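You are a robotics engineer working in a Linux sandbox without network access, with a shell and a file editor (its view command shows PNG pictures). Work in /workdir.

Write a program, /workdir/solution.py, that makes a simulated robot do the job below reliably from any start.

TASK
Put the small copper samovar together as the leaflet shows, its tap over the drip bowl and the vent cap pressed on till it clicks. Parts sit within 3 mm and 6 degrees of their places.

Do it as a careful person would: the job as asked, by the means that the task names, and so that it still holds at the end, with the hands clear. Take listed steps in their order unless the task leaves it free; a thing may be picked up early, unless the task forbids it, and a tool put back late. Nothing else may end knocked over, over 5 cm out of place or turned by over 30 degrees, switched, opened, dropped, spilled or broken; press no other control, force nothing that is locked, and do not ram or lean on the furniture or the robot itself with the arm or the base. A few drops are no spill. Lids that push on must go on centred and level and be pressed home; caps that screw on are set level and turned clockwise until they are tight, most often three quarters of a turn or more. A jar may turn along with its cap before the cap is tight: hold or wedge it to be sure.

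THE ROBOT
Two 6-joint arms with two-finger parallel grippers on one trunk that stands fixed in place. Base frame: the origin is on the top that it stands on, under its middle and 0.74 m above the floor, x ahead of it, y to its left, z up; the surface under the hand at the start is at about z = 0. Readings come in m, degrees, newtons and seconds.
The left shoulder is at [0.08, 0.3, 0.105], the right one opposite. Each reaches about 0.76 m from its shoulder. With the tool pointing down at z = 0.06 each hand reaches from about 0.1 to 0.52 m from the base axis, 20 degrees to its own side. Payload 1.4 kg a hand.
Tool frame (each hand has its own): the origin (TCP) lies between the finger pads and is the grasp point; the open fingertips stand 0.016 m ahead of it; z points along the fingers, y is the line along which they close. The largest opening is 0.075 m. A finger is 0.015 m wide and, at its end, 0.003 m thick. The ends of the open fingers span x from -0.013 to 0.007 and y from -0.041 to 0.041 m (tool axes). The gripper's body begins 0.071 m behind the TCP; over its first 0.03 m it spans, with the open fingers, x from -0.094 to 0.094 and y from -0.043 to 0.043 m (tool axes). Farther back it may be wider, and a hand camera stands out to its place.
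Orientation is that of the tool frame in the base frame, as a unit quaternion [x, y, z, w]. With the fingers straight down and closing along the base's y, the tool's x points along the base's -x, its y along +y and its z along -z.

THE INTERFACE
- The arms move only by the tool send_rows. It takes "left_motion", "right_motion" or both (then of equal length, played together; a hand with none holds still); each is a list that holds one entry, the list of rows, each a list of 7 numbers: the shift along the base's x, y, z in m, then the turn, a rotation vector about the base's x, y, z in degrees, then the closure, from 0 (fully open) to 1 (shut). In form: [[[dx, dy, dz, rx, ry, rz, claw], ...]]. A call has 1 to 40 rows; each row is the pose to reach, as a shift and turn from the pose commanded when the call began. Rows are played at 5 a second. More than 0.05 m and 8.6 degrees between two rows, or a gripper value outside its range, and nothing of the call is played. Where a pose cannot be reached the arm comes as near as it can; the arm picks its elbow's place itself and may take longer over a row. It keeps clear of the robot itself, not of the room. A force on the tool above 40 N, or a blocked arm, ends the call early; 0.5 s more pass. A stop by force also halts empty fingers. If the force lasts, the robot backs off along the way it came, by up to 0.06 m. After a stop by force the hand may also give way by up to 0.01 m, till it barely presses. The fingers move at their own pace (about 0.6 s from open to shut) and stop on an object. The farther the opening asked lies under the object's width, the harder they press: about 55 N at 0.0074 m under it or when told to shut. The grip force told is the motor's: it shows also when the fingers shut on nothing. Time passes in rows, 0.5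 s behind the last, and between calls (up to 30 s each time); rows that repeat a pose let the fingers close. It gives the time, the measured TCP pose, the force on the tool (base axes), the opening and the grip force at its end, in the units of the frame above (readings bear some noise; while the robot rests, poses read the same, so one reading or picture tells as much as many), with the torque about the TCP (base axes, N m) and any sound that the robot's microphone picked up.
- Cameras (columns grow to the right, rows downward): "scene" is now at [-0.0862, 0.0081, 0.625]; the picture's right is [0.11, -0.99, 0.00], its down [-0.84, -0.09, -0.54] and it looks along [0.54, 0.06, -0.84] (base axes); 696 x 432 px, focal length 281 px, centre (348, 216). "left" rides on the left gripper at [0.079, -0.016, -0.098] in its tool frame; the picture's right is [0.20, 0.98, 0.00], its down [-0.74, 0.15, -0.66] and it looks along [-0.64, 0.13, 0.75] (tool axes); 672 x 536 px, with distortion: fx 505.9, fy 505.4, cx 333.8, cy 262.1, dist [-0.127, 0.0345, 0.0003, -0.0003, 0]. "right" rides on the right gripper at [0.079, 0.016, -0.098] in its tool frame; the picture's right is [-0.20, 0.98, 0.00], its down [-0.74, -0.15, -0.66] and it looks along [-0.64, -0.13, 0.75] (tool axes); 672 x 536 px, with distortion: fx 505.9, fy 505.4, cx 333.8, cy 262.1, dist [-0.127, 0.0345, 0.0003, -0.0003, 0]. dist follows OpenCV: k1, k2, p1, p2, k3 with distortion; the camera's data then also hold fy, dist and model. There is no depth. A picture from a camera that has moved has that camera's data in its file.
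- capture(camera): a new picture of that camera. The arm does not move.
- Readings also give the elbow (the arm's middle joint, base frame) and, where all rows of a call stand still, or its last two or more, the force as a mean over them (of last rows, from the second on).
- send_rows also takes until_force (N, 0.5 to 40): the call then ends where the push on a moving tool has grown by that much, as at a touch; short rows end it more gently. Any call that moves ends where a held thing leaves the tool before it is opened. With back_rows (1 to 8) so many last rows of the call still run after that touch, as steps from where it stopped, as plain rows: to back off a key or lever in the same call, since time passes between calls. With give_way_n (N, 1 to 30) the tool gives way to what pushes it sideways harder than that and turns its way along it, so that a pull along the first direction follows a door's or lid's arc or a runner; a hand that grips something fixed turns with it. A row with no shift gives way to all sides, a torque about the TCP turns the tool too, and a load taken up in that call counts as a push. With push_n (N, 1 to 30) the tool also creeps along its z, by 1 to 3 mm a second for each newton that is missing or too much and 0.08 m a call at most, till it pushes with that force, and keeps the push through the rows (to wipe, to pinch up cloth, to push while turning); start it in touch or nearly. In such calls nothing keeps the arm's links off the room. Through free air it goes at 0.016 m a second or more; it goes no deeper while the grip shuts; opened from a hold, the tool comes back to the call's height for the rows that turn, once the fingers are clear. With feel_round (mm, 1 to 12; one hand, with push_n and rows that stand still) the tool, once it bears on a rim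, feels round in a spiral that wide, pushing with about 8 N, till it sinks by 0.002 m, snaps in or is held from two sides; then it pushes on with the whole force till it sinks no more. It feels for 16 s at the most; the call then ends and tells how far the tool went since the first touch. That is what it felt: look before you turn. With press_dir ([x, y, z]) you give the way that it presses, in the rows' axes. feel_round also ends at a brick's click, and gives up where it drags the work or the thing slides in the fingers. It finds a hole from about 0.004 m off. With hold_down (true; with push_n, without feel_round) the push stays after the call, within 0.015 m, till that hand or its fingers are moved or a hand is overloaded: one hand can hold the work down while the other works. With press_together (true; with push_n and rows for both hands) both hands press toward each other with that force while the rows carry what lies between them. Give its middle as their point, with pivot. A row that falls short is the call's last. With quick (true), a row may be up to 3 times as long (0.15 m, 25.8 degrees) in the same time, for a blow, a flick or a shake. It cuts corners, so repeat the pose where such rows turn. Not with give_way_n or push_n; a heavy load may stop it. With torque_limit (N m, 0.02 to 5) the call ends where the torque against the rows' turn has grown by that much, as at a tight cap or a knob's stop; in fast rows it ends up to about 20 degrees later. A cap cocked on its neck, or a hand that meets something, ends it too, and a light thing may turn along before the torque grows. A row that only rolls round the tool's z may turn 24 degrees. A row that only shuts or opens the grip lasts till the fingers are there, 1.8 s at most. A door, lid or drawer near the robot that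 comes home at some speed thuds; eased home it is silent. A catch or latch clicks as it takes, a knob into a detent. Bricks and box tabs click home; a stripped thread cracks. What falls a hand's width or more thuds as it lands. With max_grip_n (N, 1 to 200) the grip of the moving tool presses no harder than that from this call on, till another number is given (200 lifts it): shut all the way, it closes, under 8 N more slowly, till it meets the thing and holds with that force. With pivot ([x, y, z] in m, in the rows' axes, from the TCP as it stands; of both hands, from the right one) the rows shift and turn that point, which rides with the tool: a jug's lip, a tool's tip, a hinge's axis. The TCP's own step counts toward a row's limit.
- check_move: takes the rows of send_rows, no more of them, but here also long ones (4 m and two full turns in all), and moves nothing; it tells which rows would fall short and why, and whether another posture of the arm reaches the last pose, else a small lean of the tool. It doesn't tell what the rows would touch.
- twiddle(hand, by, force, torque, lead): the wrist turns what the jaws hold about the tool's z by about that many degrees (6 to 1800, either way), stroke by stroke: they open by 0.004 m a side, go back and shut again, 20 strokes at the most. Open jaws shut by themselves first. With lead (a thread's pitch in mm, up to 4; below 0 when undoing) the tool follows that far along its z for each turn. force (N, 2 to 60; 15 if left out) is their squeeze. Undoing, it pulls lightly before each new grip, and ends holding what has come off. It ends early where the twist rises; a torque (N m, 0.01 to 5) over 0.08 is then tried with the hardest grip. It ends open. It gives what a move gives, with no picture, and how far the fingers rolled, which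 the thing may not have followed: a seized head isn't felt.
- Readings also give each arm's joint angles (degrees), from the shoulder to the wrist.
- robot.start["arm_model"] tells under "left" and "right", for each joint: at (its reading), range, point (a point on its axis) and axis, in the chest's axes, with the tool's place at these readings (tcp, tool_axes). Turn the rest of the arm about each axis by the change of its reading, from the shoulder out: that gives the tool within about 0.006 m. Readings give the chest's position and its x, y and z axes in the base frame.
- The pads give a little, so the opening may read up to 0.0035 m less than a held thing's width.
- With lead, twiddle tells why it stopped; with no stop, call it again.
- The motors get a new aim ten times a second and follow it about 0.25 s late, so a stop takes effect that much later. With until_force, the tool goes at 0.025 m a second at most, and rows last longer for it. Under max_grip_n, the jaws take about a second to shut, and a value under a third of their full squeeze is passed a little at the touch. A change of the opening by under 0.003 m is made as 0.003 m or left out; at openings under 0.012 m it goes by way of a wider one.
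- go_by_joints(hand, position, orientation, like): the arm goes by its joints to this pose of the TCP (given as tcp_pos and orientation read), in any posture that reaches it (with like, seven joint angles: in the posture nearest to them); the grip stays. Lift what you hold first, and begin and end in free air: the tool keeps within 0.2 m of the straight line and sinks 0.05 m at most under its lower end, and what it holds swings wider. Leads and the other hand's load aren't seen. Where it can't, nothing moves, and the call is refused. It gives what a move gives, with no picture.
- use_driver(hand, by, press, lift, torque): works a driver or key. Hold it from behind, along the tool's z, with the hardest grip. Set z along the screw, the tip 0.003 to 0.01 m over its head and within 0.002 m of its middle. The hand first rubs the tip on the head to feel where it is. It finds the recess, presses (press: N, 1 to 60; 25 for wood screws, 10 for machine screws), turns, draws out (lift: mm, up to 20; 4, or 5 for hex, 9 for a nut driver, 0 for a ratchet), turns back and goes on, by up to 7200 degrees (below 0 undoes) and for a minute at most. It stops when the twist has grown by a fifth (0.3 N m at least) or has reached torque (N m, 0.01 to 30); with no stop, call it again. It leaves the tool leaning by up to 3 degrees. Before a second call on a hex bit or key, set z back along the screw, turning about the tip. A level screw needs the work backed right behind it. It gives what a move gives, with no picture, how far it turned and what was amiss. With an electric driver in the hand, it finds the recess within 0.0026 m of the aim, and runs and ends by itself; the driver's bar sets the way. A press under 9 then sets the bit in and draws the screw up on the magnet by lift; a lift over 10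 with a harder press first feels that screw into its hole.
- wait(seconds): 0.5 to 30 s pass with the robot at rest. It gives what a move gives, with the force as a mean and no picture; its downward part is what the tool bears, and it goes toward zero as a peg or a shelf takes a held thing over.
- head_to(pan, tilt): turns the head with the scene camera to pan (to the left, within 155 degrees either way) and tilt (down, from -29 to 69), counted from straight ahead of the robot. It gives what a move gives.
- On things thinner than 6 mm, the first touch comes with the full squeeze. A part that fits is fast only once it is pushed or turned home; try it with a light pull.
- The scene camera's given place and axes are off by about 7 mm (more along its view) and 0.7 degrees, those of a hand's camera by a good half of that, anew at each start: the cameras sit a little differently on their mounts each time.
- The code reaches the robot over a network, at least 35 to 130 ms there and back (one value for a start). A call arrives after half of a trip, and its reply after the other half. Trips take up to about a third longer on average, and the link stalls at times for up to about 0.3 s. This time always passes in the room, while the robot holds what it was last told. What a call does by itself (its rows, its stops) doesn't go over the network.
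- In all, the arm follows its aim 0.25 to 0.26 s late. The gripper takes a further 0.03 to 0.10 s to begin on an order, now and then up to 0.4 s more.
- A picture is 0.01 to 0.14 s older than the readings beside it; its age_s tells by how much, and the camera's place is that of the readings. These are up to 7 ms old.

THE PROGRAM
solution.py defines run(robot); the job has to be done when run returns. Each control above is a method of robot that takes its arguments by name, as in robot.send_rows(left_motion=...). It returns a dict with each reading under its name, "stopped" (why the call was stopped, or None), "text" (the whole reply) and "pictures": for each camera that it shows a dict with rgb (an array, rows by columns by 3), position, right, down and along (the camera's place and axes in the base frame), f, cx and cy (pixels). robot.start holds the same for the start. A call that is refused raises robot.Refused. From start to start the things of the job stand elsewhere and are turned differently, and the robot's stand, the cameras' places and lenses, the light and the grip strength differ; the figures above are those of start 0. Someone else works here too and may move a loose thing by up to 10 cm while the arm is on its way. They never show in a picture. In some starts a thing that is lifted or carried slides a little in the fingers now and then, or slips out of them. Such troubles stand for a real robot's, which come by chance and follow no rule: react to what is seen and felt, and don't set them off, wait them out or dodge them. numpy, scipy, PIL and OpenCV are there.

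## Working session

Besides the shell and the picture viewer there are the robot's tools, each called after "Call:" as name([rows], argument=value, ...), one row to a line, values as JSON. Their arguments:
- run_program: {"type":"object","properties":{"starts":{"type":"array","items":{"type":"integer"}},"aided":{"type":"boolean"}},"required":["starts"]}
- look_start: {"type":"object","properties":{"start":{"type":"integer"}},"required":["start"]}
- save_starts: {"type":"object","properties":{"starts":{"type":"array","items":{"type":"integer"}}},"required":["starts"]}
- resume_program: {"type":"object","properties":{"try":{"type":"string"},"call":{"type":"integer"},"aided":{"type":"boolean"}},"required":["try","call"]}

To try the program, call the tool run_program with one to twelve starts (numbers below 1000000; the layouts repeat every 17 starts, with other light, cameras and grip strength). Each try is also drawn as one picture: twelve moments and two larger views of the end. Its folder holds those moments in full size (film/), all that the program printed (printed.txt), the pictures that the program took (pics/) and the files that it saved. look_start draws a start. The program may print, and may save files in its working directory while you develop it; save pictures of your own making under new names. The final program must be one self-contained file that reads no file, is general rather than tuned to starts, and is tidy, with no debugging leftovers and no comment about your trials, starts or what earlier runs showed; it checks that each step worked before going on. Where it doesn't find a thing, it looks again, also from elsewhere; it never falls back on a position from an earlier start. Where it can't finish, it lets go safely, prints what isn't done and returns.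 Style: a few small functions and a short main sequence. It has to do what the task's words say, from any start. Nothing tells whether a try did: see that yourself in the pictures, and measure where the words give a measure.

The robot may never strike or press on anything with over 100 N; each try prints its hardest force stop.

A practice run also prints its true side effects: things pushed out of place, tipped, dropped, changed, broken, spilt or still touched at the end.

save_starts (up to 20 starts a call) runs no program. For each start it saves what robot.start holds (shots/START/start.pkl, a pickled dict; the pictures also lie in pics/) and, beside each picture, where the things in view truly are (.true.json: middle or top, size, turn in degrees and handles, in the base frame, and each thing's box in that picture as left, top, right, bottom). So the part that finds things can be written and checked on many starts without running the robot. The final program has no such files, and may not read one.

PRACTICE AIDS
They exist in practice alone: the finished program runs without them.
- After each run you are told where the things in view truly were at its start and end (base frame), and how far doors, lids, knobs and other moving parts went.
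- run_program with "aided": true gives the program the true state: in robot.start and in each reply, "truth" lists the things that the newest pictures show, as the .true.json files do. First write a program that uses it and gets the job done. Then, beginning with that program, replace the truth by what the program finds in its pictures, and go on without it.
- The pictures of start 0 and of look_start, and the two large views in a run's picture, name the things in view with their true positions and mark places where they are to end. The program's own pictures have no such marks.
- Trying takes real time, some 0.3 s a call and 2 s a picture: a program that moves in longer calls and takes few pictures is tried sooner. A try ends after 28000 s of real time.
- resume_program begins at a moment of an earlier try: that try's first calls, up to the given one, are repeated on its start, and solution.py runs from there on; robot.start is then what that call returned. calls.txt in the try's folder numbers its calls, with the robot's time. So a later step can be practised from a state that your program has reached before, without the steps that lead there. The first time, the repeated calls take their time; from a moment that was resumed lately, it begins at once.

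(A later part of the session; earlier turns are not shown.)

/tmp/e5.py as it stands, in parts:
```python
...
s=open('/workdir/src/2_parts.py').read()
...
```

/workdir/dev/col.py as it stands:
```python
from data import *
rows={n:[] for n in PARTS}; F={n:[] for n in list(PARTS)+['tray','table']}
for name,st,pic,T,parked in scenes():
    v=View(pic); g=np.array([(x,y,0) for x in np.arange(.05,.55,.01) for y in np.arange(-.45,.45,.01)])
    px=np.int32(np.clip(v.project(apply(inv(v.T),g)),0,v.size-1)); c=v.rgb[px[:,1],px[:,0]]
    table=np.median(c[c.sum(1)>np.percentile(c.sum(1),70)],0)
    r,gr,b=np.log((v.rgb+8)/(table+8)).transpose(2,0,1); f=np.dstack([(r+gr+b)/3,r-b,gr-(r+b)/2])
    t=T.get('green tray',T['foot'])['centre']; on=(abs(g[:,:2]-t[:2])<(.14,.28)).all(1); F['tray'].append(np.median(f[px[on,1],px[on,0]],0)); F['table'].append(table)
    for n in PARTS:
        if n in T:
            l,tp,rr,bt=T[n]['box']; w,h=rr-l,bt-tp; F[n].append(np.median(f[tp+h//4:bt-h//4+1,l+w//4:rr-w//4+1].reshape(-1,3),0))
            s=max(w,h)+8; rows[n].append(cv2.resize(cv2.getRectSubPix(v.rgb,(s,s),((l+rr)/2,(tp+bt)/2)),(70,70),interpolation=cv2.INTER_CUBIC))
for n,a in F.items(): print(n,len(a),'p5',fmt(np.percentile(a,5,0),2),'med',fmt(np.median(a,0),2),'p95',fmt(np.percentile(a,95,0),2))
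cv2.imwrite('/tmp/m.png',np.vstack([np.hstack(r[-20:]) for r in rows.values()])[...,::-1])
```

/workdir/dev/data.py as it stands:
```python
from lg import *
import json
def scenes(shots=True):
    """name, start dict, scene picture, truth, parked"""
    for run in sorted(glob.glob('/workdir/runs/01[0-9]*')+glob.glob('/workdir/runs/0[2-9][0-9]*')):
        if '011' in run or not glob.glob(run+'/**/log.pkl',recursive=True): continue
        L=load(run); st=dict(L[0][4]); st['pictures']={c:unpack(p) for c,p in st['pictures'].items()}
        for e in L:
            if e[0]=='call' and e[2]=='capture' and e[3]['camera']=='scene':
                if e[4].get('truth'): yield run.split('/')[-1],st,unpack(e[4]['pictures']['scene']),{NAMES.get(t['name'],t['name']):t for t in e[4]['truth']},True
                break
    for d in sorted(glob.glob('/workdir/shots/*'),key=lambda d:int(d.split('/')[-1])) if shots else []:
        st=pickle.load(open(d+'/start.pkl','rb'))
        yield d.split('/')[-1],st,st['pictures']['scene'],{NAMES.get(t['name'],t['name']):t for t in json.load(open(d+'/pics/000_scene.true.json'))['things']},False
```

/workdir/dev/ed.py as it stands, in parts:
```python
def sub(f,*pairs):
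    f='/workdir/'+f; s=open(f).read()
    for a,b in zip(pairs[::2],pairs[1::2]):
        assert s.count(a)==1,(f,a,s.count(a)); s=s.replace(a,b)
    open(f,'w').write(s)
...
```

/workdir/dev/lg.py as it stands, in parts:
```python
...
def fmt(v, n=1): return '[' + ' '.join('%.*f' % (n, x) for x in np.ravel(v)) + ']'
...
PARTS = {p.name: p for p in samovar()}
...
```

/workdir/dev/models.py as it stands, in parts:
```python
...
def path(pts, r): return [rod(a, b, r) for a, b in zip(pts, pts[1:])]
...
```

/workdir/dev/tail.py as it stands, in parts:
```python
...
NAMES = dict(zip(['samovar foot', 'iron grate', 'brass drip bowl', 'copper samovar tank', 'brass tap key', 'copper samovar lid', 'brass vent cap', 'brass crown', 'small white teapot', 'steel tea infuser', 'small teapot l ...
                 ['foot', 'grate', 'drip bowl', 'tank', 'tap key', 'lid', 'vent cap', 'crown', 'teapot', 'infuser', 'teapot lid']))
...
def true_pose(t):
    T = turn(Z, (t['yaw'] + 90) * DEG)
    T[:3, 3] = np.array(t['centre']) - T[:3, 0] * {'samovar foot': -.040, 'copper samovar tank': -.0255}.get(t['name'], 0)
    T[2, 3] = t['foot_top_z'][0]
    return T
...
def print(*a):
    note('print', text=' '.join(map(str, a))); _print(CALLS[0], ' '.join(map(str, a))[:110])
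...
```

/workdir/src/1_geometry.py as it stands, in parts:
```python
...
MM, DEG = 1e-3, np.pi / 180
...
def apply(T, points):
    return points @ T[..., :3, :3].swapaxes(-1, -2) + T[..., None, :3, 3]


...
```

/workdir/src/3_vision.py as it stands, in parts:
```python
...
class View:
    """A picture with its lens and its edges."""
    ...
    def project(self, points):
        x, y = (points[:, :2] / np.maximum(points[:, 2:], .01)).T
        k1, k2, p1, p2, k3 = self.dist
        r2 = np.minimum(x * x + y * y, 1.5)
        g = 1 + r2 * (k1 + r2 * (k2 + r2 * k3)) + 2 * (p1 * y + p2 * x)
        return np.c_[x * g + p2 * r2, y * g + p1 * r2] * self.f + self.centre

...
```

```bash
cd /workdir/dev && cat lg.py ov.py ed.py mont.py && OMP_NUM_THREADS=1 python3 -c "
from data import *
for name,st,pic,T,parked in scenes():
    print(name,parked,len(T),[n for n in list(PARTS)+['green tray'] if n not in T], fmt(pic['position'],3), round(pic['f']), pic['rgb'].shape, st.get('head pan, tilt'))
"
```

```text
"""log tools: load(run) ; python3 dev/lg.py run [see|play|all] [from] [to]"""
import sys, glob, pickle, os
sys.path.insert(0, '/workdir')
import numpy as np, cv2
src = ''.join(open(f).read() for f in sorted(glob.glob('/workdir/src/[0-9]*.py')))
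exec(src)
exec(open('/workdir/dev/tail.py').read().split('class Spy')[0])
def fmt(v, n=1): return '[' + ' '.join('%.*f' % (n, x) for x in np.ravel(v)) + ']'
def folder(run):
    return run if os.path.isdir(run) else sorted(glob.glob('/workdir/runs/*%s*' % run))[-1]
def load(run):
    f = glob.glob(folder(run) + '/**/log.pkl', recursive=True)[0]
    return pickle.load(open(f, 'rb'))
def unpack(p):
    p = dict(p); p['rgb'] = cv2.imdecode(p['rgb'], 1); return p
PARTS = {p.name: p for p in samovar()}
def centre(name, T): return apply(T, PARTS[name].middle + [{'foot': -.040, 'tank': -.0265}.get(name, 0), 0, 0])[0]
def pictures(L):
    """yields (call, eye name, picture, [see notes])"""
    out = []; last = {}
    for e in L:
        if e[0] == 'call':
            for c, p in e[4]['pictures'].items():
                if e[2] == 'capture' or e[2] == 'start':
                    last[c] = (e[1], c, p, []); out.append(last[c])
        elif e[2] == 'see': last[e[3]['eye']][3].append(e[3])
    return out
def overlay(p, notes, scale=2, crop=None, guess=False):
    pic = unpack(p); v = View(pic)
    im = cv2.resize(pic['rgb'][..., ::-1].copy(), None, fx=scale, fy=scale, interpolation=cv2.INTER_CUBIC)
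    box = None
    for n in notes:
        part = PARTS[n['part']]
        screens = [(PARTS[s].solids if s != 'hand' else finger_solids(n['opening']), T) for s, T in n['screens']]
        for T, col in ([(n['guess'], (255, 0, 0))] if guess or not n['ok'] else []) + [(n['fit'][2], (0, 255, 0) if n['ok'] else (0, 0, 255))]:
            pts, ways = v.outline(part.solids, T, screens, 3)
            if len(pts):
                px = v.project(apply(T, pts))
                for u in (px + .5) * scale - .5: cv2.circle(im, (int(u[0] * 16), int(u[1] * 16)), 10, col, -1, cv2.LINE_AA, 4)
                if crop == n['part']: box = px.min(0), px.max(0)
    if box is not None:
        c, r = (box[0] + box[1]) / 2 * scale, ((box[1] - box[0]).max() / 2 + 25) * scale
        im = cv2.resize(cv2.getRectSubPix(im, (int(2 * r), int(2 * r)), tuple(map(float, c))), (480, 480), interpolation=cv2.INTER_AREA)
    return im
if __name__ == '__main__':
    L = load(sys.argv[1]); what = sys.argv[2] if len(sys.argv) > 2 else 'all'
    a, b = (int(sys.argv[3]) if len(sys.argv) > 3 else 0), (int(sys.argv[4]) if len(sys.argv) > 4 else 10 ** 6)
    for e in L:
        if not a <= e[1] <= b: continue
        if e[0] == 'call':
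            if e[4].get('stopped'): print(e[1], 'STOPPED', e[4]['stopped'])
            snd = [l for l in (e[4].get('text') or '').split('\n') if 'sound' in l.lower() or 'heard' in l.lower()]
            if snd: print(e[1], 'SOUND', snd)
            continue
        tag, n = e[2], e[3]
        if tag == 'see' and what in ('all', 'see'):
            inn = twist(inv(n['guess']) @ n['fit'][2]); sd = np.sqrt(np.diag(n['S']))
            t = n['truth']; d = ''
            if t: d = 'e-t ' + fmt((centre(n['part'], n['where']) - t['centre']) / MM) + ' tilt %.0f/%d' % (tilt_of(n['where']) / DEG, t['tilt']) + (' yaw %.0f/%.0f' % (yaw_of(n['where']) / DEG, (t['yaw'] + 270) % 360 - 180) if PARTS[n['part']].folds < 24 else '')
            print(e[1], ' see', n['eye'][0], n['part'], 'HELD' if n['held'] else '', 'ok' if n['ok'] else 'FAIL', '/'.join('%.2f' % s[0] for s in n['scores']), 'inn', fmt(inn[:3] / MM), fmt(inn[3:] / DEG, 0), n['moved'], d)
        elif tag == 'play' and what in ('all', 'play'):
            lag = np.r_[n['reading'][:3, 3] - n['aim'][:3, 3], twist(n['reading'] @ inv(n['aim']))[3:]]
            print(e[1], ' play', n['arm'][0], 'tool', fmt(n['tool'][:3, 3] / MM), 'lag', fmt(lag[:3] / MM), fmt(lag[3:] / DEG), 'F', fmt(n['force']), 'open %.1f' % (n['opening'] / MM), ('load ' + fmt(n['load'][:3, 3] / MM) + ' tilt %.1f' % (tilt_of(n['load']) / DEG)) if n['load'] is not None else '')
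        elif tag[0] == '>': print(e[1], tag, n['part'])
        elif tag in ('<lower', '<press'): print(e[1], tag, n['result'])
        elif tag not in ('see', 'play') and tag[0] != '<': print(e[1], tag, n)
"""ov.py run out calls(comma) [crop part] : overlays"""
from lg import *
L = load(sys.argv[1]); calls = [int(c) for c in sys.argv[3].split(',')]; crop = sys.argv[4] if len(sys.argv) > 4 else None
ims = []
for c, eye, p, notes in pictures(L):
    if c in calls:
        im = overlay(p, notes, 4 if crop else (2 if len(calls) == 1 else 1), crop)
        if crop and im.shape[0] != 480: im = cv2.resize(im, (480, 480), interpolation=cv2.INTER_AREA)
        if eye != 'scene': im = im[::-1, ::-1].copy()
        cv2.putText(im, '%d %s' % (c, eye), (5, 20), 0, .6, (255, 255, 0), 2); ims.append(im)
cols = min(len(ims), 3 if crop else 2); h, w = max(i.shape[0] for i in ims), max(i.shape[1] for i in ims)
out = np.zeros((-(-len(ims) // cols) * h, cols * w, 3), np.uint8)
for k, im in enumerate(ims): out[k // cols * h:k // cols * h + im.shape[0], k % cols * w:k % cols * w + im.shape[1]] = im
cv2.imwrite(sys.argv[2], out)
def sub(f,*pairs):
    f='/workdir/'+f; s=open(f).read()
    for a,b in zip(pairs[::2],pairs[1::2]):
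        assert s.count(a)==1,(f,a,s.count(a)); s=s.replace(a,b)
    open(f,'w').write(s)
def cut(f,a,b,new):
    f='/workdir/'+f; s=open(f).read(); assert s.count(a)==1,(f,a,s.count(a)); i=s.index(a); j=s.index(b,i+1) if b else len(s)
    open(f,'w').write(s[:i]+new+s[j:])
import cv2,sys,numpy as np
# mont.py out cols scale [r] files...
out,cols,scale=sys.argv[1],int(sys.argv[2]),float(sys.argv[3]); fs=sys.argv[4:]
rot=fs[0]=='r'
if rot: fs=fs[1:]
ims=[]
for f in fs:
    im=cv2.imread(f)
    if rot and 'scene' not in f: im=im[::-1,::-1].copy()
    im=cv2.resize(im,None,fx=scale,fy=scale,interpolation=cv2.INTER_AREA if scale<1 else cv2.INTER_CUBIC)
    cv2.putText(im,f.split('/')[-1][:-4],(3,14),0,.5,(0,0,255),1); ims.append(im)
H=max(i.shape[0] for i in ims);W=max(i.shape[1] for i in ims)
rows=(len(ims)+cols-1)//cols
M=np.zeros((rows*H,cols*W,3),np.uint8)
for k,i in enumerate(ims): M[k//cols*H:k//cols*H+i.shape[0],k%cols*W:k%cols*W+i.shape[1]]=i
cv2.imwrite(out,M)
010_start6 True 12 ['foot', 'green tray'] [-0.087 -0.000 0.624] 332 (432, 696, 3) [-4.3, 58.1]
012_start1 True 12 ['foot', 'green tray'] [-0.087 0.000 0.624] 329 (432, 696, 3) [-4.9, 57.5]
012_start4 True 12 ['foot', 'green tray'] [-0.087 0.000 0.624] 293 (432, 696, 3) [6.4, 60.5]
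012_start7 True 12 ['foot', 'green tray'] [-0.087 0.000 0.624] 319 (432, 696, 3) [5.4, 59.3]
012_start8 True 12 ['foot', 'green tray'] [-0.087 -0.000 0.624] 323 (432, 696, 3) [2.3, 59.0]
013_start104 True 12 ['foot', 'green tray'] [-0.087 -0.000 0.624] 299 (432, 696, 3) [-5.2, 60.9]
0 False 13 [] [-0.086 0.008 0.625] 281 (432, 696, 3) [6.2, 57.2]
1 False 13 [] [-0.086 -0.006 0.625] 329 (432, 696, 3) [-4.9, 57.5]
2 False 13 [] [-0.085 -0.004 0.626] 328 (432, 696, 3) [-3.5, 56.4]
3 False 12 ['tap key'] [-0.086 -0.029 0.631] 340 (432, 696, 3) [-21.1, 52.6]
4 False 13 [] [-0.090 0.008 0.621] 293 (432, 696, 3) [6.4, 60.5]
5 False 13 [] [-0.079 0.011 0.634] 353 (432, 696, 3) [7.9, 50.7]
6 False 13 [] [-0.087 -0.005 0.624] 332 (432, 696, 3) [-4.3, 58.1]
7 False 13 [] [-0.089 0.007 0.622] 319 (432, 696, 3) [5.4, 59.3]
8 False 13 [] [-0.088 0.003 0.623] 323 (432, 696, 3) [2.3, 59.0]
9 False 13 [] [-0.090 -0.000 0.620] 274 (432, 696, 3) [-0.3, 60.9]
10 False 13 [] [-0.092 -0.003 0.619] 284 (432, 696, 3) [-2.6, 61.8]
11 False 13 [] [-0.082 -0.013 0.631] 326 (432, 696, 3) [-9.4, 53.0]
12 False 13 [] [-0.075 0.016 0.641] 270 (432, 696, 3) [11.0, 46.0]
13 False 13 [] [-0.090 0.009 0.622] 325 (432, 696, 3) [7.6, 59.8]
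14 False 13 [] [-0.090 0.010 0.622] 291 (432, 696, 3) [8.4, 60.0]
15 False 13 [] [-0.086 -0.002 0.625] 266 (432, 696, 3) [-1.4, 57.1]
16 False 12 ['drip bowl'] [-0.087 0.015 0.626] 341 (432, 696, 3) [11.9, 56.5]
200 False 13 [] [-0.086 0.005 0.625] 349 (432, 696, 3) [3.6, 56.9]
201 False 13 [] [-0.085 0.022 0.630] 281 (432, 696, 3) [16.1, 53.7]
202 False 13 [] [-0.086 0.011 0.625] 320 (432, 696, 3) [8.1, 57.1]
203 False 12 ['drip bowl'] [-0.087 0.025 0.628] 274 (432, 696, 3) [19.0, 54.9]
204 False 13 [] [-0.086 0.010 0.625] 359 (432, 696, 3) [7.9, 56.9]
205 False 13 [] [-0.081 0.008 0.631] 342 (432, 696, 3) [5.5, 52.8]
206 False 13 [] [-0.087 0.001 0.624] 305 (432, 696, 3) [1.1, 58.3]
207 False 12 ['tap key'] [-0.087 -0.037 0.632] 278 (432, 696, 3) [-26.5, 51.3]
208 False 13 [] [-0.095 0.016 0.618] 259 (432, 696, 3) [13.5, 63.0]
209 False 13 [] [-0.080 -0.003 0.632] 283 (432, 696, 3) [-2.1, 52.1]
210 False 13 [] [-0.085 0.005 0.626] 338 (432, 696, 3) [4.2, 56.6]
211 False 13 [] [-0.082 0.013 0.630] 347 (432, 696, 3) [9.7, 53.1]
212 False 13 [] [-0.084 0.005 0.627] 324 (432, 696, 3) [3.4, 55.9]
213 False 13 [] [-0.086 0.013 0.626] 276 (432, 696, 3) [9.9, 56.4]
214 False 13 [] [-0.088 0.005 0.623] 309 (432, 696, 3) [4.2, 58.8]
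215 False 13 [] [-0.084 -0.020 0.629] 282 (432, 696, 3) [-14.6, 53.8]
216 False 13 [] [-0.084 0.008 0.628] 268 (432, 696, 3) [5.7, 54.9]
```

```bash
cd /workdir/dev && OMP_NUM_THREADS=1 python3 -c "
from data import *
for name,st,pic,T,parked in scenes(False):
    print(name,list(T), [t['name'] for t in st['truth']][:20]); print(T['tank']); break
"
python3 - <<'E'
import sys; sys.path.insert(0,'/workdir/dev')
from ed import *
sub('dev/data.py',"{NAMES.get(t['name'],t['name']):t for t in e[4]['truth']},True","{NAMES.get(t['name'],t['name']):t for t in st['truth']+e[4]['truth']},True")
E
OMP_NUM_THREADS=1 python3 col.py
```

```text
010_start6 ['grate', 'drip bowl', 'tank', 'tap key', 'lid', 'crown', 'teapot', 'infuser', 'teapot lid', 'vent cap', 'brass weight of 500 g', 'brass weight of 200 g'] ['iron grate', 'brass drip bowl', 'copper samovar tank', 'brass tap key', 'copper samovar lid', 'brass crown', 'small white teapot', 'steel tea infuser', 'small teapot lid', 'brass vent cap', 'samovar foot', 'green tray', 'samovar leaflet']
{'name': 'copper samovar tank', 'centre': [0.429, 0.2, 0.07], 'size': [0.17, 0.171, 0.128], 'yaw': -90.0, 'tilt': 0, 'foot_top_z': [0.006, 0.134]}Traceback (most recent call last):
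  File "/workdir/dev/col.py", line 11, in <module>
    l,tp,rr,bt=T[n]['box']; w,h=rr-l,bt-tp; F[n].append(np.median(f[tp+h//4:bt-h//4+1,l+w//4:rr-w//4+1].reshape(-1,3),0))
               ~~~~^^^^^^^
KeyError: 'box'
```

```bash
cd /workdir/dev && python3 - <<'E'
from ed import *
sub('dev/col.py',"l,tp,rr,bt=T[n]['box'];","pp=v.project(apply(inv(v.T)@true_pose(T[n]),PARTS[n].sparse)); l,tp,rr,bt=T[n].get('box') or np.int32(np.r_[pp.min(0),pp.max(0)]); l,tp,rr,bt=map(int,(l,tp,rr,bt));")
E
OMP_NUM_THREADS=1 python3 col.py
```

```text
foot 40 p5 [-0.57 0.64 0.08] med [-0.49 0.68 0.11] p95 [-0.36 0.72 0.14]
grate 40 p5 [-1.02 -0.06 0.00] med [-0.87 -0.03 0.01] p95 [-0.65 -0.01 0.02]
drip bowl 38 p5 [-0.65 0.54 0.15] med [-0.44 0.69 0.21] p95 [-0.26 0.80 0.23]
tank 40 p5 [-1.45 0.38 -0.03] med [-1.34 0.50 0.06] p95 [-1.16 0.74 0.15]
tap key 38 p5 [-1.51 -0.00 0.01] med [-0.60 0.58 0.16] p95 [-0.10 0.81 0.43]
lid 40 p5 [-0.93 0.67 0.01] med [-0.78 0.73 0.01] p95 [-0.69 0.82 0.02]
vent cap 40 p5 [-1.20 -0.02 0.08] med [-0.61 0.48 0.18] p95 [-0.18 0.66 0.22]
crown 40 p5 [-1.81 0.61 0.17] med [-1.22 0.81 0.22] p95 [-0.79 0.94 0.43]
teapot 40 p5 [-0.16 -0.08 -0.00] med [0.03 -0.07 0.00] p95 [0.11 -0.04 0.00]
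infuser 40 p5 [-0.99 -0.19 -0.01] med [-0.26 -0.14 -0.00] p95 [-0.01 -0.12 0.03]
teapot lid 40 p5 [-0.16 -0.10 -0.01] med [0.13 -0.08 -0.00] p95 [0.17 -0.03 0.00]
tray 40 p5 [-0.65 -0.28 0.15] med [-0.62 -0.26 0.16] p95 [-0.57 -0.24 0.17]
table 40 p5 [194.00 189.38 177.85] med [213.50 207.00 199.50] p95 [230.05 224.00 219.15][ WARN:0@6.419] global loadsave.cpp:1063 imwrite_ Unsupported depth image for selected encoder is fallbacked to CV_8U.
```

View /tmp/m.png

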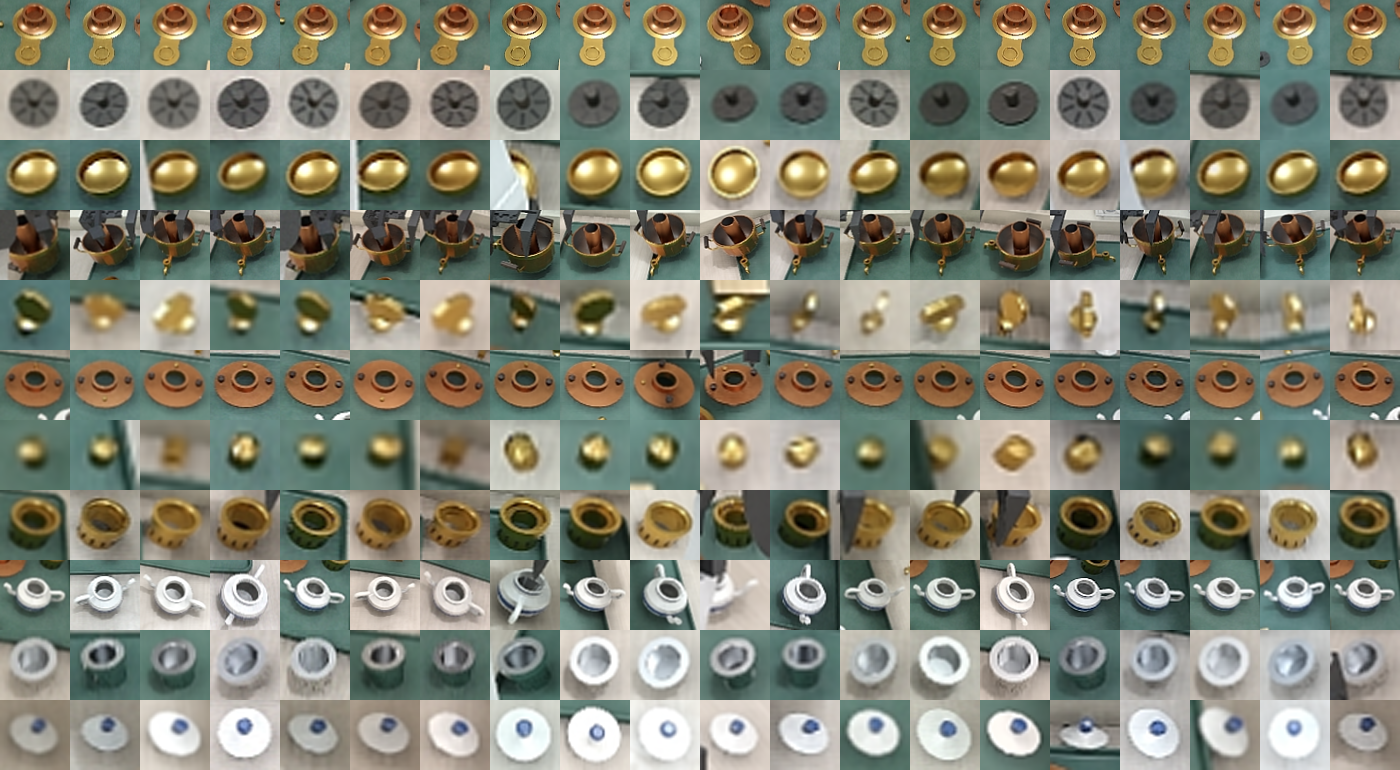

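```bash
cd /workdir/dev && OMP_NUM_THREADS=1 python3 -c "
from data import *
ims=[pic['rgb'] for name,st,pic,T,parked in scenes(False)]
cv2.imwrite('/tmp/s.png',np.vstack([np.hstack(ims[0:2]),np.hstack(ims[2:4]),np.hstack(ims[4:6])])[...,::-1])
"
```

```text
(no output)
```

View /tmp/s.png

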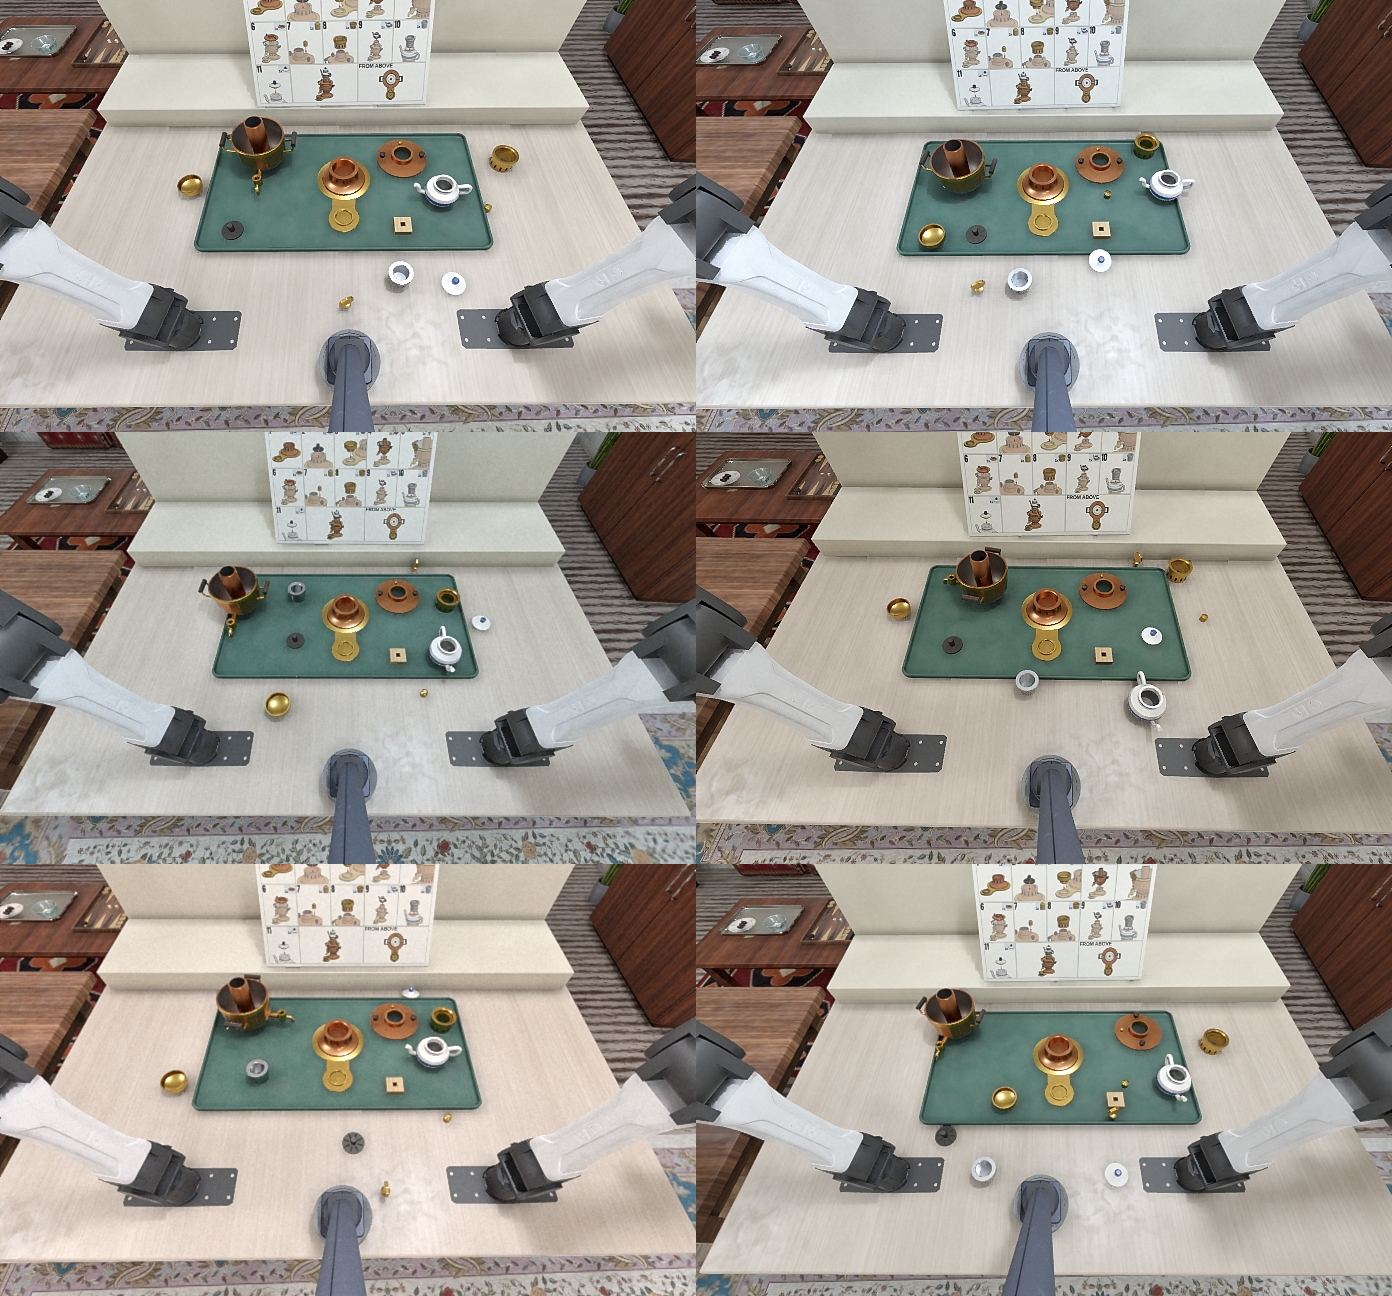

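```bash
cd /workdir/dev && cat > d2.py <<'E'
from data import *
CELL = 2.5 * MM
GRID = np.stack(np.meshgrid(np.arange(-.02, .62, CELL), np.arange(-.56, .56, CELL), [0.], indexing='ij'), -1)[:, :, 0]
def ramp(v,a,b): return np.clip((v-a)/(b-a),0,1)
out=[]
for name,st,pic,T,parked in list(scenes(False))[1:5]:
    v=View(pic)
    def lay(im,z):
        px=v.project(apply(inv(v.T),GRID.reshape(-1,3)+[0,0,z])).reshape(*GRID.shape[:2],2).astype(np.float32)
        return cv2.remap(np.float32(im),px,None,cv2.INTER_LINEAR,borderValue=(np.nan,)*3)
    logs=np.log(cv2.GaussianBlur(v.rgb,(0,0),.6)+8); g=lay(logs,0)
    on=(abs(GRID[...,:2]-T['green tray']['centre'][:2])<(.165,.31)).all(-1)
    table=np.nanmedian((g-on[...,None]*np.array([-.80,-.51,-.54])).reshape(-1,3),0)
    r,gr,b=(logs-table).transpose(2,0,1); bright,warm,green=(r+gr+b)/3,r-b,gr-(r+b)/2
    grey=ramp(green,.1,.05)
    m=np.dstack([ramp(warm,.15,.45),grey*ramp(warm,.15,.05)*ramp(bright,-.35,-.6),grey*ramp(warm,-.02,-.08)])
    out.append(np.hstack([lay(v.rgb,.01),lay(m*255,.01),lay(np.dstack([128+warm*800]*3),.01)])[::-1,::-1])
cv2.imwrite('/tmp/m.png',np.uint8(np.clip(np.nan_to_num(np.vstack(out)),0,255))[...,::-1])
E
OMP_NUM_THREADS=1 python3 d2.py && echo ok
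```

```text
ok
```

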